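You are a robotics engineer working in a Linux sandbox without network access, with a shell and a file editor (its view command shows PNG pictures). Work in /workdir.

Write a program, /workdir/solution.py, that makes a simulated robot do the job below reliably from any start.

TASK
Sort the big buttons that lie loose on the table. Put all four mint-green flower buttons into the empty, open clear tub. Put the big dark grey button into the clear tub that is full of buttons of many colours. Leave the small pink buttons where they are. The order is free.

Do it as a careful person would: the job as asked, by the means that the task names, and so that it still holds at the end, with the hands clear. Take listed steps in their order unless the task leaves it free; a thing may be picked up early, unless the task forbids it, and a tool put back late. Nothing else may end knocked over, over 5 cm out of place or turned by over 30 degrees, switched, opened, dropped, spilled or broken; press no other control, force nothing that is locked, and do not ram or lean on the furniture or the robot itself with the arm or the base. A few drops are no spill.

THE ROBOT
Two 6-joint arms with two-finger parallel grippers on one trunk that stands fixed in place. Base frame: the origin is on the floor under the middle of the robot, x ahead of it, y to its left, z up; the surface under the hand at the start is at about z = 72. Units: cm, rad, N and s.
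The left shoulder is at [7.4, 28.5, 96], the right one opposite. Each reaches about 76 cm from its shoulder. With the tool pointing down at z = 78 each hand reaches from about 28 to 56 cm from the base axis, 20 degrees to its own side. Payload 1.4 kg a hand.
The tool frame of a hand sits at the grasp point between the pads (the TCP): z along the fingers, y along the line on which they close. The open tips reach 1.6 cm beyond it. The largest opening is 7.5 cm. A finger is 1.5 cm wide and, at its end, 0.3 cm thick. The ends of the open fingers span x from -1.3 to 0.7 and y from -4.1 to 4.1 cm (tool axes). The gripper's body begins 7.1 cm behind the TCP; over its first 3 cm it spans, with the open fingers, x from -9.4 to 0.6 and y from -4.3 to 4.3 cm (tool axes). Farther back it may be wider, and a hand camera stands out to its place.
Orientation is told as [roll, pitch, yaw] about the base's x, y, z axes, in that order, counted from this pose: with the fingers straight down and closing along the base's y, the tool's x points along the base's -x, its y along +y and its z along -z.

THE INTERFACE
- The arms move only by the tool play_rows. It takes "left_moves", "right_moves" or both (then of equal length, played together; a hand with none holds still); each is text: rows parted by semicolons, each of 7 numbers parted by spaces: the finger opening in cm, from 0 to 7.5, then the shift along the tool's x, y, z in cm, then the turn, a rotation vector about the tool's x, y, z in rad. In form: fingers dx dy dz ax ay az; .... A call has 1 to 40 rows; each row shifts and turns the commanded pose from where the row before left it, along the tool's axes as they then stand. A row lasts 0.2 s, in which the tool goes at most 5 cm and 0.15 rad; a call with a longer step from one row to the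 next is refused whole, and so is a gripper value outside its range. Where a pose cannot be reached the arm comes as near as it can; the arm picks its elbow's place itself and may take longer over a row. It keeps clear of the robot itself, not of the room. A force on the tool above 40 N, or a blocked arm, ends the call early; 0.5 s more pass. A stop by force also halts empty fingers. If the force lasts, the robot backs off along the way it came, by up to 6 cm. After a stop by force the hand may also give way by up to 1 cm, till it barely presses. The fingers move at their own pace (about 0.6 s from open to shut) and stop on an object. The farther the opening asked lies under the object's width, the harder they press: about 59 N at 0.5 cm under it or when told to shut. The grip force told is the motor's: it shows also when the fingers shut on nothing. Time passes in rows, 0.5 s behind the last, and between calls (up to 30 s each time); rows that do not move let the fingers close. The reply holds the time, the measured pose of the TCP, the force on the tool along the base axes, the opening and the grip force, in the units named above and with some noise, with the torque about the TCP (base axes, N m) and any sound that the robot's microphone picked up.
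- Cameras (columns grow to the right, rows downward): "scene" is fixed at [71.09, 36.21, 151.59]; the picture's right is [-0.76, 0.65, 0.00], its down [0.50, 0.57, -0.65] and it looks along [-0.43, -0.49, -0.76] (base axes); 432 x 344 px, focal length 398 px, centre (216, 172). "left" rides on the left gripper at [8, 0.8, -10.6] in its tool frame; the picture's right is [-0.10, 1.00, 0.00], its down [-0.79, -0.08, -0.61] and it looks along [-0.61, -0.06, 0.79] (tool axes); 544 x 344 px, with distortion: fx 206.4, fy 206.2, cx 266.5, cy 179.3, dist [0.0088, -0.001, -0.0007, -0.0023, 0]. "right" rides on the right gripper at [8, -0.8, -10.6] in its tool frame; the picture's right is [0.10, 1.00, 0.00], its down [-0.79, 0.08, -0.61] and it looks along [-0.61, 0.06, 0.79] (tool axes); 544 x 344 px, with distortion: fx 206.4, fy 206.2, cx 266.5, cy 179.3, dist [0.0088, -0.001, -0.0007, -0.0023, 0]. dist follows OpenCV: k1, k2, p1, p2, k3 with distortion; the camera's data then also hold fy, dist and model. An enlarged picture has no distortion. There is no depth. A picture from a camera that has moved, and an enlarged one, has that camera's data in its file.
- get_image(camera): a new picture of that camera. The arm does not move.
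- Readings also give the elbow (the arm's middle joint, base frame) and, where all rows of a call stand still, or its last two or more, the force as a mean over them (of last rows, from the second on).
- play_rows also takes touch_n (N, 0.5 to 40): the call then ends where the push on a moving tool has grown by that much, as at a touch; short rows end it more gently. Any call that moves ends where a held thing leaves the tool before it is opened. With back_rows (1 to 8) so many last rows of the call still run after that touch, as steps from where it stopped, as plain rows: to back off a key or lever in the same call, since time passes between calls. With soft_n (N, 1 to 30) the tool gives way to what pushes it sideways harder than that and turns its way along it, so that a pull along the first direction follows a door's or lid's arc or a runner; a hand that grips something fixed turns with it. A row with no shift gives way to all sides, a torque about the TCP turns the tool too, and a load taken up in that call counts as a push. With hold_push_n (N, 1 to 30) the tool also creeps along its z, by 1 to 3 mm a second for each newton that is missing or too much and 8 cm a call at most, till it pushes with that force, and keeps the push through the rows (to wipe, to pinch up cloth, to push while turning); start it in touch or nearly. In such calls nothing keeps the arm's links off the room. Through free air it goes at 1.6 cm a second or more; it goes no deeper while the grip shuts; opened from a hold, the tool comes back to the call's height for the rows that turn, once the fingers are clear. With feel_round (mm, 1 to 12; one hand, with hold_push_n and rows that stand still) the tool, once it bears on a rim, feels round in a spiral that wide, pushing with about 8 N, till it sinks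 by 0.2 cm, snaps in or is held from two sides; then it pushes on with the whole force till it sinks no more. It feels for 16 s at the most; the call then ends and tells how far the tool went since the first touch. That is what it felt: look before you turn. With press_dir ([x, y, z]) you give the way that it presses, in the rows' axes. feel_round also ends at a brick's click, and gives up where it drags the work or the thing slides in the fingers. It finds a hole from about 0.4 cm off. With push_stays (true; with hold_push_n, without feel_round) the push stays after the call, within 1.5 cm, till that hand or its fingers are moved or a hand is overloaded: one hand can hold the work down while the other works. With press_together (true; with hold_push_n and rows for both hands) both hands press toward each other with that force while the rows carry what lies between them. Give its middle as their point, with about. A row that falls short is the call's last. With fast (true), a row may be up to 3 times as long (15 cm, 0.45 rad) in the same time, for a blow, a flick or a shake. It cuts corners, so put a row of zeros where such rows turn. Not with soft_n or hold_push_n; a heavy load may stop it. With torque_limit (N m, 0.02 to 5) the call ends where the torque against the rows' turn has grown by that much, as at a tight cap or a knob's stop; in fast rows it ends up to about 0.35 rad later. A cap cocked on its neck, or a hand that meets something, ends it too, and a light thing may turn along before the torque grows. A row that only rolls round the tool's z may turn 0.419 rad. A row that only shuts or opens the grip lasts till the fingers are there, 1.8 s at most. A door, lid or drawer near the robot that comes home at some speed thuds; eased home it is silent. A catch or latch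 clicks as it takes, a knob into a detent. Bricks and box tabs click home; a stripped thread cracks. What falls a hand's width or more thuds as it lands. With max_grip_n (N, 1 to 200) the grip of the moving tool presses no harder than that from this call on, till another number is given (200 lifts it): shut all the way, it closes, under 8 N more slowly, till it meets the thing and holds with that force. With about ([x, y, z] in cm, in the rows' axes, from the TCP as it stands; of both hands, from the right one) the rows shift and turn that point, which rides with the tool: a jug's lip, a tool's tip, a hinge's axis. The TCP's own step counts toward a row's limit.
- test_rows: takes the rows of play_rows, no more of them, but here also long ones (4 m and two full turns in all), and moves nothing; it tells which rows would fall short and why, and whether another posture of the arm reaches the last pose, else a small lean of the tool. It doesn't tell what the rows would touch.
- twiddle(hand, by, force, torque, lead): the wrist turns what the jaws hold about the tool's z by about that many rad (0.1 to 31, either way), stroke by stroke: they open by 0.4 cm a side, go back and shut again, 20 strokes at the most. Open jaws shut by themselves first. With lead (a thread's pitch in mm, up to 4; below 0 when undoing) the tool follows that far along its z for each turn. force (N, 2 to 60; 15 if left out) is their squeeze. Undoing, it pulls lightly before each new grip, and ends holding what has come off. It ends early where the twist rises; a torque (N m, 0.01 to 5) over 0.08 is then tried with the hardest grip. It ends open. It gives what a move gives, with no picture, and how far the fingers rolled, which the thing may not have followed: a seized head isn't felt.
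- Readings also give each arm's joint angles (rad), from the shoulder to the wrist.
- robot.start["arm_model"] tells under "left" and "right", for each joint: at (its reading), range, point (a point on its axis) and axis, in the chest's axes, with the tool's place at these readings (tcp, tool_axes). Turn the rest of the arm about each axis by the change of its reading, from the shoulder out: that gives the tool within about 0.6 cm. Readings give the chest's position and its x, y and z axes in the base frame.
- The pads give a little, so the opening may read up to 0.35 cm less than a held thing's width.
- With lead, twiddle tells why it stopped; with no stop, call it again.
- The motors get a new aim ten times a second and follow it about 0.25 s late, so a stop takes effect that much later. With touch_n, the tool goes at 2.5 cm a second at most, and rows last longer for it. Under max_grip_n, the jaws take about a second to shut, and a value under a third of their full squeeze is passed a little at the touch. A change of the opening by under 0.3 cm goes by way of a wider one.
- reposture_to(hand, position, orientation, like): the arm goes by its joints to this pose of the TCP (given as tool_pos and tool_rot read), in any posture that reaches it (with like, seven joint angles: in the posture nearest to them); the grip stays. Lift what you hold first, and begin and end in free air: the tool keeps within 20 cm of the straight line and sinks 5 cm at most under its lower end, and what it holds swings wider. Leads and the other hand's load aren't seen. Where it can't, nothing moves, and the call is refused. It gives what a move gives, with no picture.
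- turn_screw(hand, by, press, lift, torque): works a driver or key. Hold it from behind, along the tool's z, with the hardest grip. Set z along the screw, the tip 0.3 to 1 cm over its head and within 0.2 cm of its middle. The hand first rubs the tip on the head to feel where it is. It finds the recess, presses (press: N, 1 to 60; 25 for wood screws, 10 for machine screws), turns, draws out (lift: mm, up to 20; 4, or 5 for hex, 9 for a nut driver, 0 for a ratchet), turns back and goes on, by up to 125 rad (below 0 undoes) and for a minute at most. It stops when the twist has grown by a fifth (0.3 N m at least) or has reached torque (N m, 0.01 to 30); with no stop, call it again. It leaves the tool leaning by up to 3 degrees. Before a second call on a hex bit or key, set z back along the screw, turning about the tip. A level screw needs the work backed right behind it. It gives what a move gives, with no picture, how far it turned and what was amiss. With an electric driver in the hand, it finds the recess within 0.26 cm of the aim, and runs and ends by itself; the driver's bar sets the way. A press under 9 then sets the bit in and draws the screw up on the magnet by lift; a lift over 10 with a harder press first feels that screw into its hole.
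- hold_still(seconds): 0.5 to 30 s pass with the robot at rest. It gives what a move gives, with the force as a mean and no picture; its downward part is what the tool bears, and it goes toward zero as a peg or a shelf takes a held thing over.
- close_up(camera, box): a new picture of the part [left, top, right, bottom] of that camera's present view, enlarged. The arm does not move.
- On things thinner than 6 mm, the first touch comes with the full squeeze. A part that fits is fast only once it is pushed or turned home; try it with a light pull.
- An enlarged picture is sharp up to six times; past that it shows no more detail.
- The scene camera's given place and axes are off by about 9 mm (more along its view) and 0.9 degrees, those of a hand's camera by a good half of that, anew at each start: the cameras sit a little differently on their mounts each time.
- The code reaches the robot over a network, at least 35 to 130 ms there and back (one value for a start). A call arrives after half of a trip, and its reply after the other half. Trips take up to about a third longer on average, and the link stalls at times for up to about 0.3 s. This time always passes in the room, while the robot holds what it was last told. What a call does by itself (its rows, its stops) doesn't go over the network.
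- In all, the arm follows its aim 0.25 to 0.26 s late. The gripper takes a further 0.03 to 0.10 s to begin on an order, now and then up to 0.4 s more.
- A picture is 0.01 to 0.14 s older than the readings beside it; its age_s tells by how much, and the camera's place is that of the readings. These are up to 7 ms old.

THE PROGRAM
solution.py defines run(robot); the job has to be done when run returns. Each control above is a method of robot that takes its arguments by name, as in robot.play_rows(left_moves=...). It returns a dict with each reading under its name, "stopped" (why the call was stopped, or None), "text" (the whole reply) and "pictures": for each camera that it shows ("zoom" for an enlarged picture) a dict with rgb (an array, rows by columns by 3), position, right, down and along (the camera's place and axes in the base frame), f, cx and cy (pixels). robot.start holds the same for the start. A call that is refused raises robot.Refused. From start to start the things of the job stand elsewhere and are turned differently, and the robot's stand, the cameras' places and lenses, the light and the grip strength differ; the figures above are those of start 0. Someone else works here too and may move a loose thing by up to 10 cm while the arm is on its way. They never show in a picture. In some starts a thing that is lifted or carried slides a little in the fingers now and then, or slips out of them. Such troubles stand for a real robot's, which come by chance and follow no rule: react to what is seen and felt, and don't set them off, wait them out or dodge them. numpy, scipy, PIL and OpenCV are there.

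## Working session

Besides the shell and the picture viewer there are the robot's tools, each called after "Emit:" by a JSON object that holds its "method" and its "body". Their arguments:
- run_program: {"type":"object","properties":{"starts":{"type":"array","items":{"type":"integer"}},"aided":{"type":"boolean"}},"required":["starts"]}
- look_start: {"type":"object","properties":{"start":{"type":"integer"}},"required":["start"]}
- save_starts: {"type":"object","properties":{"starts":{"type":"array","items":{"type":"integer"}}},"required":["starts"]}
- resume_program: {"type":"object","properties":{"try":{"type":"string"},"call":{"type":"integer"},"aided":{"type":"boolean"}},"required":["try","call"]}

Start 0 reads:
time: 0.0
left_tool_pos: [27.3, 2.21, 95.27]
left_tool_rot: [-0.004, -0.009, -0.003]
left_force: [0.6, -0.5, -0.5]
left_wrist_torque: [0.0, 0.03, -0.02]
left_gripper_width: 7.51
left_gripper_force: 0.1
left_joint angles: [0.827, 0.407, 0.0, 1.44, 1.286, 1.576, 0.824]
left_elbow: [14.39, 20.8, 120.19]
right_tool_pos: [36.22, -34.41, 95.15]
right_tool_rot: [0.01, 0.009, 0.009]
right_force: [-0.5, 0.4, 0.1]
right_wrist_torque: [0.03, 0.02, 0.03]
right_gripper_width: 7.51
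right_gripper_force: 0.1
right_joint angles: [-0.129, 0.309, 0.0, 1.583, 1.26, 1.562, -0.138]
right_elbow: [15.9, -31.28, 121.2]
chest position: [-0.01, -0.0, 96.01]
chest axes: [[1.0, -0.0002, 0.0], [0.0002, 1.0, 0.0], [0.0, 0.0, 1.0]]
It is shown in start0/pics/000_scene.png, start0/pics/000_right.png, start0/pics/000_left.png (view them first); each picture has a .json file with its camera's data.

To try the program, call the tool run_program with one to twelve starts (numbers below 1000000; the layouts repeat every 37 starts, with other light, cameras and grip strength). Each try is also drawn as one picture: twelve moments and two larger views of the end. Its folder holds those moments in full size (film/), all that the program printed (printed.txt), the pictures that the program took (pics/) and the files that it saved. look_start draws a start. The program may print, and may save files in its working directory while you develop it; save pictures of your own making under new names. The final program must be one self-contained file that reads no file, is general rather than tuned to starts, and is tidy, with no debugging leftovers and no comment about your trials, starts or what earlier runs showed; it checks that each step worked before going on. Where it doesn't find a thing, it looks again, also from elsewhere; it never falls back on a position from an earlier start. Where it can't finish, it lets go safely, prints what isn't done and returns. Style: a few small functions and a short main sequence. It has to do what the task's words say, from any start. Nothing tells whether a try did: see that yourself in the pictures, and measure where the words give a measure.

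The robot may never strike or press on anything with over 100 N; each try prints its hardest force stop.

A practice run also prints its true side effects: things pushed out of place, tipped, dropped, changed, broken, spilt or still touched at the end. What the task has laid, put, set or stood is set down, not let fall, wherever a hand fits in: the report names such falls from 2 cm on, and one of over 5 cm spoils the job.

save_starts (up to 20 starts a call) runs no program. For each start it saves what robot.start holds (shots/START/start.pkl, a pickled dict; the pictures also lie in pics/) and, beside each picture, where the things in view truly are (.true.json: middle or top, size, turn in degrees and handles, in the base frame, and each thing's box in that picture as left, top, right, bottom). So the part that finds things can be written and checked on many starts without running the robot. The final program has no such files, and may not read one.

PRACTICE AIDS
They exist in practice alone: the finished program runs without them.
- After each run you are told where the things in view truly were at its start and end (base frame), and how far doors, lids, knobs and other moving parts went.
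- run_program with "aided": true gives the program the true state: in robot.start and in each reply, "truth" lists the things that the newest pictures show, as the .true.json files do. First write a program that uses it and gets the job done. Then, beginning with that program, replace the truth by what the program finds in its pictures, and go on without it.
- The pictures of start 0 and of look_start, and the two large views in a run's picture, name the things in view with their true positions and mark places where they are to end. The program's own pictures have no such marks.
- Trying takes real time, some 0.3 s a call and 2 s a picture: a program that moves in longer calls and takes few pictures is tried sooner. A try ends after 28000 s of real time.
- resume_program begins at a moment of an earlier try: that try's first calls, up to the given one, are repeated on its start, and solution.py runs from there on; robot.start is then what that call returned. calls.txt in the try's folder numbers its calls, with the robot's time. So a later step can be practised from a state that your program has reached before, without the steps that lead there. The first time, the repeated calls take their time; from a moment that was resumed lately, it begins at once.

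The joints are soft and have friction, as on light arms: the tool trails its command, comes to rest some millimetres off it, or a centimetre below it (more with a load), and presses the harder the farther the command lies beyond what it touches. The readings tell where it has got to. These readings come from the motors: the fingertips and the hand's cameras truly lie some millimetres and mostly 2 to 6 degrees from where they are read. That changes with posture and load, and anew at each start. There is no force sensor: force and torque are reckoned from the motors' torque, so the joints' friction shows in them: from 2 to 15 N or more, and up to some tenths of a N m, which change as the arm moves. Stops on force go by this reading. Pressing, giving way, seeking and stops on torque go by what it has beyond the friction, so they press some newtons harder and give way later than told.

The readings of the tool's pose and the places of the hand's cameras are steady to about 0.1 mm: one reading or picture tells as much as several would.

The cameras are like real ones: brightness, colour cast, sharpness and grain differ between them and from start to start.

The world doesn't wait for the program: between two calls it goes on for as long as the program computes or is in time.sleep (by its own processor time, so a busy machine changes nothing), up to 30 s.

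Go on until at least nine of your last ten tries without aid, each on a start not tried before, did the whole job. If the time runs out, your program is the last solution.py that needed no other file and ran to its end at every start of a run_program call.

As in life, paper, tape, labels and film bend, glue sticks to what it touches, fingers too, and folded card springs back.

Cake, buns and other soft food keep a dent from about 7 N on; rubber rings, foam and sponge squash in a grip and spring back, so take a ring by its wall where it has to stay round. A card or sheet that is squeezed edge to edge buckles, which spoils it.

```bash
cd /workdir; ls -laR . | head -50; cat start0/pics/*.json; nproc; free -g; python3 -c "import cv2,scipy,numpy;print(cv2.__version__,scipy.__version__,numpy.__version__)"
```

```text
.:
total 16
drwxr-xr-x  4 agent agent 4096 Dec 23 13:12 .
drwxr-xr-x 22 root  root  4096 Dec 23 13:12 ..
drwxr-xr-x  2 agent agent 4096 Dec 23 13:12 pics
drwxr-xr-x  3 agent agent 4096 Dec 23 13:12 start0

./pics:
total 8
drwxr-xr-x 2 agent agent 4096 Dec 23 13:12 .
drwxr-xr-x 4 agent agent 4096 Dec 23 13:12 ..

./start0:
total 12
drwxr-xr-x 3 agent agent 4096 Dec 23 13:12 .
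drwxr-xr-x 4 agent agent 4096 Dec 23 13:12 ..
drwxr-xr-x 2 agent agent 4096 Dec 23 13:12 pics

./start0/pics:
total 772
drwxr-xr-x 2 agent agent   4096 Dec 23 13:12 .
drwxr-xr-x 3 agent agent   4096 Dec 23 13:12 ..
-rw-r--r-- 1 agent agent    276 Jan  1  1970 000_left.json
-rw-r--r-- 1 agent agent 258562 Jan  1  1970 000_left.png
-rw-r--r-- 1 agent agent    275 Jan  1  1970 000_right.json
-rw-r--r-- 1 agent agent 283332 Jan  1  1970 000_right.png
-rw-r--r-- 1 agent agent    196 Jan  1  1970 000_scene.json
-rw-r--r-- 1 agent agent 219298 Jan  1  1970 000_scene.png
{"position": [19.26, 3.07, 105.71], "right": [0.1012, 0.9949, -0.0026], "down": [0.7814, -0.0778, 0.6192], "along": [0.6158, -0.0647, -0.7852], "f": 206.4, "cx": 266.5, "cy": 179.3, "fy": 206.2, "dist": [0.0088, -0.001, -0.0007, -0.0023, 0], "model": "radial", "age_s": 0.104}{"position": [28.25, -35.36, 105.84], "right": [-0.1054, 0.9943, 0.0097], "down": [0.792, 0.0781, 0.6055], "along": [0.6014, 0.0716, -0.7958], "f": 206.4, "cx": 266.5, "cy": 179.3, "fy": 206.2, "dist": [0.0088, -0.001, -0.0007, -0.0023, 0], "model": "radial", "age_s": 0.097}{"position": [71.09, 36.21, 151.59], "right": [-0.7565, 0.6539, 0.0], "down": [0.4965, 0.5744, -0.6509], "along": [-0.4256, -0.4924, -0.7592], "f": 397.6, "cx": 216.0, "cy": 172.0, "age_s": 0.104}2
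               total        used        free      shared  buff/cache   available
Mem:               3           0           3           0           0           3
Swap:              0           0           0
4.12.0 1.16.1 2.3.5
```

View /workdir/start0/pics/000_scene.png

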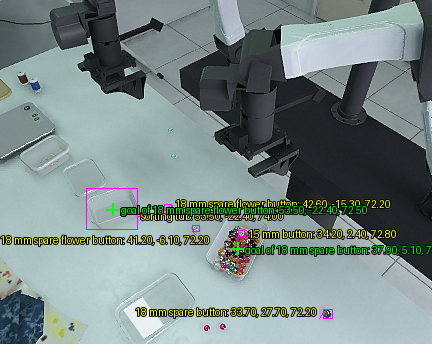

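View /workdir/start0/pics/000_right.png

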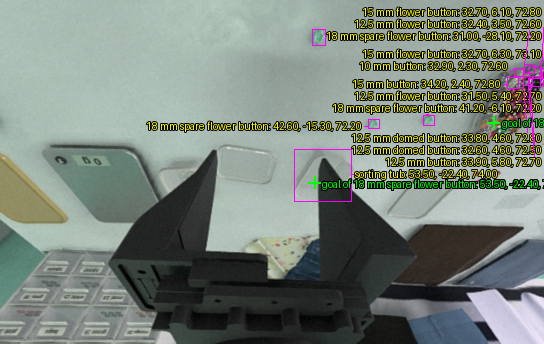

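View /workdir/start0/pics/000_left.png

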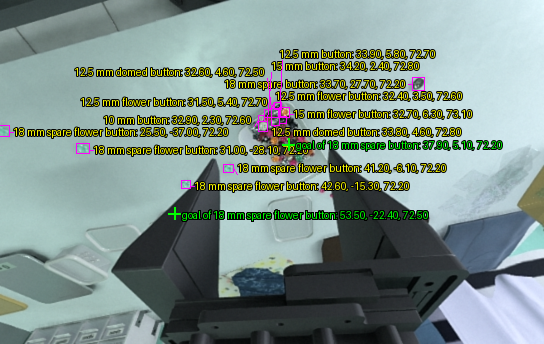

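Emit:
{"method": "save_starts", "body": {"starts": [0,1,2,3,4,5,6,7,8,9,10,11,12,13,14,15,16,17,18,19]}}

```text
shots/0: start.pkl, pics/000_scene.true.json, pics/000_right.true.json, pics/000_left.true.json
shots/1: start.pkl, pics/000_scene.true.json, pics/000_right.true.json, pics/000_left.true.json
shots/2: start.pkl, pics/000_scene.true.json, pics/000_right.true.json, pics/000_left.true.json
shots/3: start.pkl, pics/000_scene.true.json, pics/000_right.true.json, pics/000_left.true.json
shots/4: start.pkl, pics/000_scene.true.json, pics/000_right.true.json, pics/000_left.true.json
shots/5: start.pkl, pics/000_scene.true.json, pics/000_right.true.json, pics/000_left.true.json
shots/6: start.pkl, pics/000_scene.true.json, pics/000_right.true.json, pics/000_left.true.json
shots/7: start.pkl, pics/000_scene.true.json, pics/000_right.true.json, pics/000_left.true.json
shots/8: start.pkl, pics/000_scene.true.json, pics/000_right.true.json, pics/000_left.true.json
shots/9: start.pkl, pics/000_scene.true.json, pics/000_right.true.json, pics/000_left.true.json
shots/10: start.pkl, pics/000_scene.true.json, pics/000_right.true.json, pics/000_left.true.json
shots/11: start.pkl, pics/000_scene.true.json, pics/000_right.true.json, pics/000_left.true.json
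shots/12: start.pkl, pics/000_scene.true.json, pics/000_right.true.json, pics/000_left.true.json
shots/13: start.pkl, pics/000_scene.true.json, pics/000_right.true.json, pics/000_left.true.json
shots/14: start.pkl, pics/000_scene.true.json, pics/000_right.true.json, pics/000_left.true.json
shots/15: start.pkl, pics/000_scene.true.json, pics/000_right.true.json, pics/000_left.true.json
shots/16: start.pkl, pics/000_scene.true.json, pics/000_right.true.json, pics/000_left.true.json
shots/17: start.pkl, pics/000_scene.true.json, pics/000_right.true.json, pics/000_left.true.json
shots/18: start.pkl, pics/000_scene.true.json, pics/000_right.true.json, pics/000_left.true.json
shots/19: start.pkl, pics/000_scene.true.json, pics/000_right.true.json, pics/000_left.true.json
```

```bash
cd /workdir; ls shots/0/pics; cat shots/0/pics/000_scene.true.json; echo; cat shots/0/pics/000_left.true.json | head -c 1500; python3 -c "
import pickle
d=pickle.load(open('shots/0/start.pkl','rb'))
for k,v in d.items():
    if k!='pictures': print(k,':',v)
for k,v in d['pictures'].items(): print(k,{a:(b if a!='rgb' else (b.shape,b.dtype)) for a,b in v.items()})
"
```

```text
000_left.json
000_left.png
000_left.true.json
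000_right.json
000_right.png
000_right.true.json
000_scene.json
000_scene.png
000_scene.true.json
{"time_s": 0.0, "things": [{"name": "18 mm spare flower button", "centre": [42.6, -15.3, 72.2], "size": [1.6, 1.7, 0.3], "yaw": -51.0, "tilt": 0, "foot_top_z": [72.0, 72.3], "box": [164, 204, 171, 210]}, {"name": "sorting tub", "centre": [53.5, -22.4, 74.0], "size": [8.0, 11.0, 4.0], "yaw": -106.0, "tilt": 0, "foot_top_z": [72.0, 76.0], "box": [86, 188, 137, 229]}, {"name": "18 mm spare flower button", "centre": [41.2, -6.1, 72.2], "size": [1.6, 1.7, 0.3], "yaw": 104.0, "tilt": 0, "foot_top_z": [72.0, 72.3], "box": [192, 225, 199, 231]}, {"name": "18 mm spare flower button", "centre": [31.0, -28.1, 72.2], "size": [1.6, 1.7, 0.3], "yaw": -48.0, "tilt": 0, "foot_top_z": [72.0, 72.3]}, {"name": "18 mm spare flower button", "centre": [25.5, -37.0, 72.2], "size": [1.6, 1.7, 0.3], "yaw": 71.0, "tilt": 0, "foot_top_z": [72.0, 72.3]}, {"name": "18 mm spare button", "centre": [33.7, 27.7, 72.2], "size": [1.8, 1.7, 0.3], "yaw": -22.0, "tilt": 0, "foot_top_z": [72.0, 72.3], "box": [323, 309, 332, 318]}, {"name": "mixed button tub", "top": [37.9, 5.1, 72.2], "size": [7.2, 12.4], "yaw": -67.0}, {"name": "15 mm flower button", "centre": [32.7, 6.3, 73.1], "size": [1.4, 1.4, 0.3], "yaw": -30.0, "tilt": 35, "foot_top_z": [72.5, 73.8]}, {"name": "12.5 mm flower button", "centre": [31.5, 5.4, 72.7], "size": [1.1, 1.2, 0.3], "yaw": 14.0, "tilt": 31, "foot_top_z": [72.2, 73.1]}, {"name": "12.5 mm flower button", "centre": [32.4, 3.5, 72.6], "size": [1.1, 1.2, 0.3], "yaw": -38.0, "tilt": 23, "foot_top_z": [72.1, 73.1]}, {"name": "15 mm flower button", "centre": [32.7, 6.1, 72.8], "size": [1.4, 1.4, 0.3], "yaw": 14.0, "tilt": 35, "foot_top_z": [72.1, 73.5]}, {"name": "10 mm button", "centre": [32.9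, 2.3, 72.6], "size": [1.0, 1.0, 0.3], "yaw": -133.0, "tilt": 147, "foot_top_z": [72.1, 73.1]}, {"name": "12.5 mm domed button", "centre": [33.8, 4.6, 72.8], "size": [1.2, 1.2, 0.3], "yaw": 159.0, "tilt": 23, "foot_top_z": [72.4, 73.3]}, {"name": "12.5 mm domed button", "centre": [32.6, 4.6, 72.5], "size": [1.2, 1.2, 0.3], "yaw": -167.0, "tilt": 17, "foot_top_z": [72.1, 73.0]}, {"name": "15 mm button", "centre": [34.2, 2.4, 72.8], "size": [1.5, 1.4, 0.3], "yaw": 74.0, "tilt": 169, "foot_top_z": [72.5, 73.2], "box": [238, 230, 244, 236]}, {"name": "12.5 mm button", "centre": [33.9, 5.8, 72.7], "size": [1.2, 1.2, 0.3], "yaw": -59.0, "tilt": 0, "foot_top_z": [72.5, 72.9]}]}
{"time_s": 0.0, "things": [{"name": "18 mm spare flower button", "centre": [42.6, -15.3, 72.2], "size": [1.6, 1.7, 0.3], "yaw": -51.0, "tilt": 0, "foot_top_z": [72.0, 72.3], "box": [181, 180, 190, 188]}, {"name": "sorting tub", "centre": [53.5, -22.4, 74.0], "size": [8.0, 11.0, 4.0], "yaw": -106.0, "tilt": 0, "foot_top_z": [72.0, 76.0]}, {"name": "18 mm spare flower button", "centre": [41.2, -6.1, 72.2], "size": [1.6, 1.7, 0.3], "yaw": 104.0, "tilt": 0, "foot_top_z": [72.0, 72.3], "box": [223, 164, 233, 172]}, {"name": "18 mm spare flower button", "centre": [31.0, -28.1, 72.2], "size": [1.6, 1.7, 0.3], "yaw": -48.0, "tilt": 0, "foot_top_z": [72.0, 72.3], "box": [76, 143, 89, 153]}, {"name": "18 mm spare flower button", "centre": [25.5, -37.0, 72.2], "size": [1.6, 1.7, 0.3], "yaw": 71.0, "tilt": 0, "foot_top_z": [72.0, 72.3], "box": [-7, 125, 9, 136]}, {"name": "18 mm spare button", "centre": [33.7, 27.7, 72.2], "size": [1.8, 1.7, 0.3], "yaw": -22.0, "tilt": 0, "foot_top_z": [72.0, 72.3], "box": [412, 77, 424, 90]}, {"name": "mixed button tub", "top": [37.9, 5.1, 72.2], "size": [7.2, 12.4], "yaw": -67.0},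 {"name": "15 mm flower button", "centre": [32.7, 6.3, 73.1], "size": [1.4, 1.4, 0.3], "yaw": -30.0, "tilt": 35, "foot_top_z": [72.5, 73.8], "box": [280, 107, 289, 117]}, {"name": "12.5 mm flower button", "centre": [31.5, 5.4, 72.7], "size": [1.1, 1.2, 0.3], "yaw": 14.0, "tilt": 31, "foot_top_z": [72.2, 73.1], "box": [274, 102, 281, 109]}, {"name": "12.5 mm flower button", "cestopped : None
text : time: 0.0
left_tool_pos: [27.3, 2.21, 95.27]
left_tool_rot: [-0.004, -0.009, -0.003]
left_force: [0.6, -0.5, -0.5]
left_wrist_torque: [0.0, 0.03, -0.02]
left_gripper_width: 7.51
left_gripper_force: 0.1
left_joint angles: [0.827, 0.407, 0.0, 1.44, 1.286, 1.576, 0.824]
left_elbow: [14.39, 20.8, 120.19]
right_tool_pos: [36.22, -34.41, 95.15]
right_tool_rot: [0.01, 0.009, 0.009]
right_force: [-0.5, 0.4, 0.1]
right_wrist_torque: [0.03, 0.02, 0.03]
right_gripper_width: 7.51
right_gripper_force: 0.1
right_joint angles: [-0.129, 0.309, 0.0, 1.583, 1.26, 1.562, -0.138]
right_elbow: [15.9, -31.28, 121.2]
chest position: [-0.01, -0.0, 96.01]
chest axes: [[1.0, -0.0002, 0.0], [0.0002, 1.0, 0.0], [0.0, 0.0, 1.0]]
time : 0.0
left_tool_pos : [27.3, 2.21, 95.27]
left_tool_rot : [-0.004, -0.009, -0.003]
left_force : [0.6, -0.5, -0.5]
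left_wrist_torque : [0.0, 0.03, -0.02]
left_gripper_width : 7.51
left_gripper_force : 0.1
left_joint angles : [0.827, 0.407, 0.0, 1.44, 1.286, 1.576, 0.824]
left_elbow : [14.39, 20.8, 120.19]
right_tool_pos : [36.22, -34.41, 95.15]
right_tool_rot : [0.01, 0.009, 0.009]
right_force : [-0.5, 0.4, 0.1]
right_wrist_torque : [0.03, 0.02, 0.03]
right_gripper_width : 7.51
right_gripper_force : 0.1
right_joint angles : [-0.129, 0.309, 0.0, 1.583, 1.26, 1.562, -0.138]
right_elbow : [15.9, -31.28, 121.2]
chest position : [-0.01, -0.0, 96.01]
chest axes : [[1.0, -0.0002, 0.0], [0.0002, 1.0, 0.0], [0.0, 0.0, 1.0]]
arm_model : {'left': {'at': [0.82729, 0.40684, 0.0, 1.44059, 1.28578, 1.57586, 0.82397], 'range': [[-2.58309, 3.01942], [-1.53589, 2.05949], [0.0, 0.0], [0.03491, 3.05433], [-1.53589, 1.53589], [0.03491, 3.10669], [-2.05949, 2.05949]], 'point': [[6.0, 30.0, -4.09], [7.35, 28.53, 0.0], [7.35, 28.53, 0.0], [14.42, 20.84, 24.25], [31.49, 2.28, 23.33], [34.21, -0.67, 15.96], [31.56, 2.23, 12.4]], 'axis': [[0.0, 0.0, -1.0], [0.7361, 0.6769, 0.0], [0.0, 0.0, 0.0], [0.7361, 0.6769, 0.0], [0.7361, 0.6769, 0.0], [0.6769, -0.736, 0.0085], [-0.0095, 0.0028, 1.0]], 'slides': [False, False, False, False, False, False, False], 'tcp': [27.29, 2.21, -0.74], 'tool_axes': [[-1.0, 0.0033, -0.0095], [0.0033, 1.0, -0.0027], [0.0095, -0.0028, -1.0]]}, 'right': {'at': [-0.12968, 0.30875, 0.0, 1.58266, 1.2603, 1.56242, -0.13823], 'range': [[-2.58309, 3.01942], [-1.53589, 2.05949], [0.0, 0.0], [0.03491, 3.05433], [-1.53589, 1.53589], [0.03491, 3.10669], [-2.05949, 2.05949]], 'point': [[6.0, -30.0, -4.09], [7.98, -30.26, 0.0], [7.98, -30.26, 0.0], [15.94, -31.29, 25.15], [40.87, -34.55, 23.13], [44.71, -35.05, 15.69], [40.76, -34.5, 12.2]], 'axis': [[0.0, 0.0, 1.0], [0.1294, 0.9916, 0.0], [0.0, 0.0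, 0.0], [0.1294, 0.9916, 0.0], [0.1294, 0.9916, 0.0], [-0.9916, 0.1293, 0.01], [-0.0088, 0.0097, -0.9999]], 'slides': [False, False, False, False, False, False, False], 'tcp': [36.25, -34.42, -0.86], 'tool_axes': [[-0.9999, -0.0086, 0.0088], [-0.0085, 0.9999, 0.0097], [-0.0088, 0.0097, -0.9999]]}}
scene {'position': array([ 71.09,  36.21, 151.59]), 'right': array([-0.7565,  0.6539,  0.    ]), 'down': array([ 0.4965,  0.5744, -0.6509]), 'along': array([-0.4256, -0.4924, -0.7592]), 'f': 397.6, 'cx': 216.0, 'cy': 172.0, 'age_s': 0.104, 'rgb': ((344, 432, 3), dtype('uint8'))}
right {'position': array([ 28.25, -35.36, 105.84]), 'right': array([-0.1054,  0.9943,  0.0097]), 'down': array([0.792 , 0.0781, 0.6055]), 'along': array([ 0.6014,  0.0716, -0.7958]), 'f': 206.4, 'cx': 266.5, 'cy': 179.3, 'fy': 206.2, 'dist': array([ 0.0088, -0.001 , -0.0007, -0.0023,  0.    ]), 'model': 'radial', 'age_s': 0.097, 'rgb': ((344, 544, 3), dtype('uint8'))}
left {'position': array([ 19.26,   3.07, 105.71]), 'right': array([ 0.1012,  0.9949, -0.0026]), 'down': array([ 0.7814, -0.0778,  0.6192]), 'along': array([ 0.6158, -0.0647, -0.7852]), 'f': 206.4, 'cx': 266.5, 'cy': 179.3, 'fy': 206.2, 'dist': array([ 0.0088, -0.001 , -0.0007, -0.0023,  0.    ]), 'model': 'radial', 'age_s': 0.104, 'rgb': ((344, 544, 3), dtype('uint8'))}
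```

Emit:
{"method": "save_starts", "body": {"starts": [20,21,22,23,24,25]}}

```text
shots/20: start.pkl, pics/000_scene.true.json, pics/000_right.true.json, pics/000_left.true.json
shots/21: start.pkl, pics/000_scene.true.json, pics/000_right.true.json, pics/000_left.true.json
shots/22: start.pkl, pics/000_scene.true.json, pics/000_right.true.json, pics/000_left.true.json
shots/23: start.pkl, pics/000_scene.true.json, pics/000_right.true.json, pics/000_left.true.json
shots/24: start.pkl, pics/000_scene.true.json, pics/000_right.true.json, pics/000_left.true.json
shots/25: start.pkl, pics/000_scene.true.json, pics/000_right.true.json, pics/000_left.true.json
```

```bash
cd /workdir; mkdir -p v; cat > mont.py <<'E'
import pickle,cv2,numpy as np,sys
def load(s): return pickle.load(open(f'shots/{s}/start.pkl','rb'))
def mont(ims,n,path):
    h=max(i.shape[0] for i in ims); w=max(i.shape[1] for i in ims)
    ims=[cv2.copyMakeBorder(i,0,h-i.shape[0],0,w-i.shape[1],0) for i in ims]
    while len(ims)%n: ims.append(np.zeros_like(ims[0]))
    cv2.imwrite(path,np.vstack([np.hstack(ims[i:i+n]) for i in range(0,len(ims),n)])[:,:,::-1])
if __name__=='__main__':
  for k in range(5):
    ims=[]
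    for s in range(4*k,4*k+4):
        im=cv2.resize(load(s)['pictures']['scene']['rgb'],None,fx=2,fy=2,interpolation=cv2.INTER_CUBIC)
        cv2.putText(im,str(s),(5,25),0,1,(255,0,0),2); ims.append(im)
    mont(ims,2,f'v/scene{k}.png')
E
python3 mont.py; python3 -c "
import json,pickle,numpy as np
for s in range(20):
    d=pickle.load(open(f'shots/{s}/start.pkl','rb'))
    print(s,d['left_tool_pos'],d['right_tool_pos'],d['pictures']['scene']['position'],d['pictures']['scene']['f'],d['chest position'],d['pictures']['left']['f'],d['pictures']['right']['f'])
    seen=set()
    for c in ['scene','left','right']:
      for t in json.load(open(f'shots/{s}/pics/000_{c}.true.json'))['things']:
        if 'spare' in t['name'] or 'mm' not in t['name']:
            k=(t['name'],tuple(t.get('centre',t.get('top'))))
            if k not in seen: seen.add(k); print('   ',k,t['size'],t['yaw'],c)
"
```

```text
0 [27.3, 2.21, 95.27] [36.22, -34.41, 95.15] [ 71.09  36.21 151.59] 397.6 [-0.01, -0.0, 96.01] 206.4 206.4
    ('18 mm spare flower button', (42.6, -15.3, 72.2)) [1.6, 1.7, 0.3] -51.0 scene
    ('sorting tub', (53.5, -22.4, 74.0)) [8.0, 11.0, 4.0] -106.0 scene
    ('18 mm spare flower button', (41.2, -6.1, 72.2)) [1.6, 1.7, 0.3] 104.0 scene
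    ('18 mm spare flower button', (31.0, -28.1, 72.2)) [1.6, 1.7, 0.3] -48.0 scene
    ('18 mm spare flower button', (25.5, -37.0, 72.2)) [1.6, 1.7, 0.3] 71.0 scene
    ('18 mm spare button', (33.7, 27.7, 72.2)) [1.8, 1.7, 0.3] -22.0 scene
    ('mixed button tub', (37.9, 5.1, 72.2)) [7.2, 12.4] -67.0 scene
1 [26.74, 5.8, 97.7] [33.18, -21.47, 95.15] [ 93.24   9.72 141.12] 428.8 [-0.03, 0.0, 96.0] 206.4 206.4
    ('18 mm spare flower button', (23.4, -9.7, 72.2)) [1.6, 1.7, 0.3] -151.0 scene
    ('sorting tub', (26.0, -30.6, 74.0)) [8.0, 11.0, 4.0] -57.0 scene
    ('18 mm spare flower button', (25.3, -16.5, 72.2)) [1.6, 1.7, 0.3] -97.0 scene
    ('18 mm spare flower button', (26.4, -20.8, 72.2)) [1.6, 1.7, 0.3] -129.0 scene
    ('18 mm spare flower button', (38.6, -16.0, 72.2)) [1.6, 1.7, 0.3] 114.0 scene
    ('18 mm spare button', (43.7, 31.7, 72.2)) [1.8, 1.7, 0.3] 16.0 scene
    ('mixed button tub', (35.1, 19.1, 72.2)) [7.2, 12.4] -43.0 scene
2 [26.61, 5.77, 99.91] [30.33, -25.22, 101.45] [ 80.8  -27.41 146.29] 420.0 [-0.01, -0.02, 96.01] 206.4 206.4
    ('18 mm spare flower button', (45.7, -17.6, 72.2)) [1.6, 1.7, 0.3] 65.0 scene
    ('sorting tub', (26.9, -22.5, 74.0)) [8.0, 11.0, 4.0] -73.0 scene
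    ('18 mm spare flower button', (25.0, -4.4, 72.2)) [1.6, 1.7, 0.3] -45.0 scene
    ('18 mm spare flower button', (35.8, -16.4, 72.2)) [1.6, 1.7, 0.3] 168.0 scene
    ('18 mm spare flower button', (27.7, -36.0, 72.2)) [1.6, 1.7, 0.3] -140.0 scene
    ('18 mm spare button', (35.1, 26.7, 72.2)) [1.8, 1.7, 0.3] -169.0 scene
    ('mixed button tub', (28.9, 6.4, 72.2)) [7.2, 12.4] -5.0 scene
    ('mixed button tub', (28.9, 6.4, 74.3)) [9.4, 14.6, 4.6] -5.0 scene
3 [27.14, -0.11, 98.09] [27.02, -28.69, 101.6] [ 84.73 -11.51 144.71] 437.0 [0.0, -0.02, 96.0] 206.4 206.4
    ('18 mm spare flower button', (46.9, -18.6, 72.2)) [1.6, 1.7, 0.3] -124.0 scene
    ('sorting tub', (32.7, -28.4, 74.0)) [8.0, 11.0, 4.0] 158.0 scene
    ('18 mm spare flower button', (30.9, -6.0, 72.2)) [1.6, 1.7, 0.3] 120.0 scene
    ('18 mm spare flower button', (25.2, -7.7, 72.2)) [1.6, 1.7, 0.3] -76.0 scene
    ('18 mm spare flower button', (29.1, -44.1, 72.2)) [1.6, 1.7, 0.3] 118.0 scene
    ('18 mm spare button', (28.3, 17.1, 72.2)) [1.8, 1.7, 0.3] 87.0 scene
    ('mixed button tub', (42.2, 1.3, 72.2)) [7.2, 12.4] -26.0 scene
4 [26.41, 7.37, 99.34] [28.68, -17.12, 99.29] [ 73.56  35.46 140.8 ] 470.1 [0.02, -0.01, 96.0] 206.4 206.4
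    ('18 mm spare flower button', (49.0, -0.7, 72.2)) [1.6, 1.7, 0.3] 64.0 scene
    ('sorting tub', (28.0, -15.3, 74.0)) [8.0, 11.0, 4.0] 150.0 scene
    ('18 mm spare flower button', (36.2, -9.9, 72.2)) [1.6, 1.7, 0.3] 171.0 scene
    ('18 mm spare flower button', (24.7, 1.2, 72.2)) [1.6, 1.7, 0.3] 3.0 scene
    ('18 mm spare flower button', (38.1, -31.7, 72.2)) [1.6, 1.7, 0.3] -41.0 scene
    ('18 mm spare button', (25.6, 22.9, 72.2)) [1.8, 1.7, 0.3] -79.0 scene
    ('mixed button tub', (38.5, 8.3, 72.2)) [7.2, 12.4] -132.0 scene
5 [26.92, 3.46, 98.64] [33.55, -31.81, 95.13] [ 85.13 -19.1  139.21] 444.5 [0.01, -0.01, 96.0] 206.4 206.4
    ('18 mm spare flower button', (48.4, -10.5, 72.2)) [1.6, 1.7, 0.3] 13.0 scene
    ('sorting tub', (38.1, -20.8, 74.0)) [8.0, 11.0, 4.0] 135.0 scene
    ('18 mm spare flower button', (32.6, -9.7, 72.2)) [1.6, 1.7, 0.3] 70.0 scene
    ('18 mm spare flower button', (29.3, -23.1, 72.2)) [1.6, 1.7, 0.3] -115.0 scene
    ('18 mm spare flower button', (26.8, -33.5, 72.2)) [1.6, 1.7, 0.3] -30.0 scene
    ('18 mm spare button', (36.7, 17.0, 72.2)) [1.8, 1.7, 0.3] -2.0 scene
    ('mixed button tub', (42.2, 5.2, 72.2)) [7.2, 12.4] 7.0 scene
6 [31.8, 9.65, 95.22] [33.9, -25.53, 99.7] [ 90.76 -51.31 136.14] 425.0 [0.02, 0.01, 96.01] 206.4 206.4
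    ('18 mm spare flower button', (50.9, -14.9, 72.2)) [1.6, 1.7, 0.3] -142.0 scene
    ('sorting tub', (45.7, -25.6, 74.0)) [8.0, 11.0, 4.0] -7.0 scene
    ('18 mm spare flower button', (31.5, 6.7, 72.2)) [1.6, 1.7, 0.3] -70.0 scene
    ('18 mm spare flower button', (36.3, -3.3, 72.2)) [1.6, 1.7, 0.3] 17.0 scene
    ('18 mm spare flower button', (50.8, -38.0, 72.2)) [1.6, 1.7, 0.3] 109.0 scene
    ('18 mm spare button', (33.8, 29.7, 72.2)) [1.8, 1.7, 0.3] -157.0 scene
    ('mixed button tub', (49.7, -0.1, 72.2)) [7.2, 12.4] -4.0 scene
7 [35.77, 47.62, 95.02] [31.3, -23.98, 102.24] [ 95.76  -1.29 160.78] 472.6 [0.0, -0.01, 96.0] 206.4 206.4
    ('18 mm spare flower button', (39.8, -3.3, 72.2)) [1.6, 1.7, 0.3] -80.0 scene
    ('sorting tub', (43.7, -23.8, 74.0)) [8.0, 11.0, 4.0] 134.0 scene
    ('18 mm spare flower button', (43.1, -2.4, 72.2)) [1.6, 1.7, 0.3] -143.0 scene
    ('18 mm spare flower button', (51.3, -11.9, 72.2)) [1.6, 1.7, 0.3] 78.0 scene
    ('18 mm spare flower button', (38.9, -42.4, 72.2)) [1.6, 1.7, 0.3] 59.0 scene
    ('18 mm spare button', (52.8, 24.3, 72.2)) [1.8, 1.7, 0.3] 126.0 scene
    ('mixed button tub', (39.9, 8.2, 72.2)) [7.2, 12.4] -110.0 sceneTraceback (most recent call last):
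  File "<string>", line 11, in <module>
    if k not in seen: seen.add(k); print('   ',k,t['size'],t['yaw'],c)
                                                 ~^^^^^^^^
KeyError: 'size'
```

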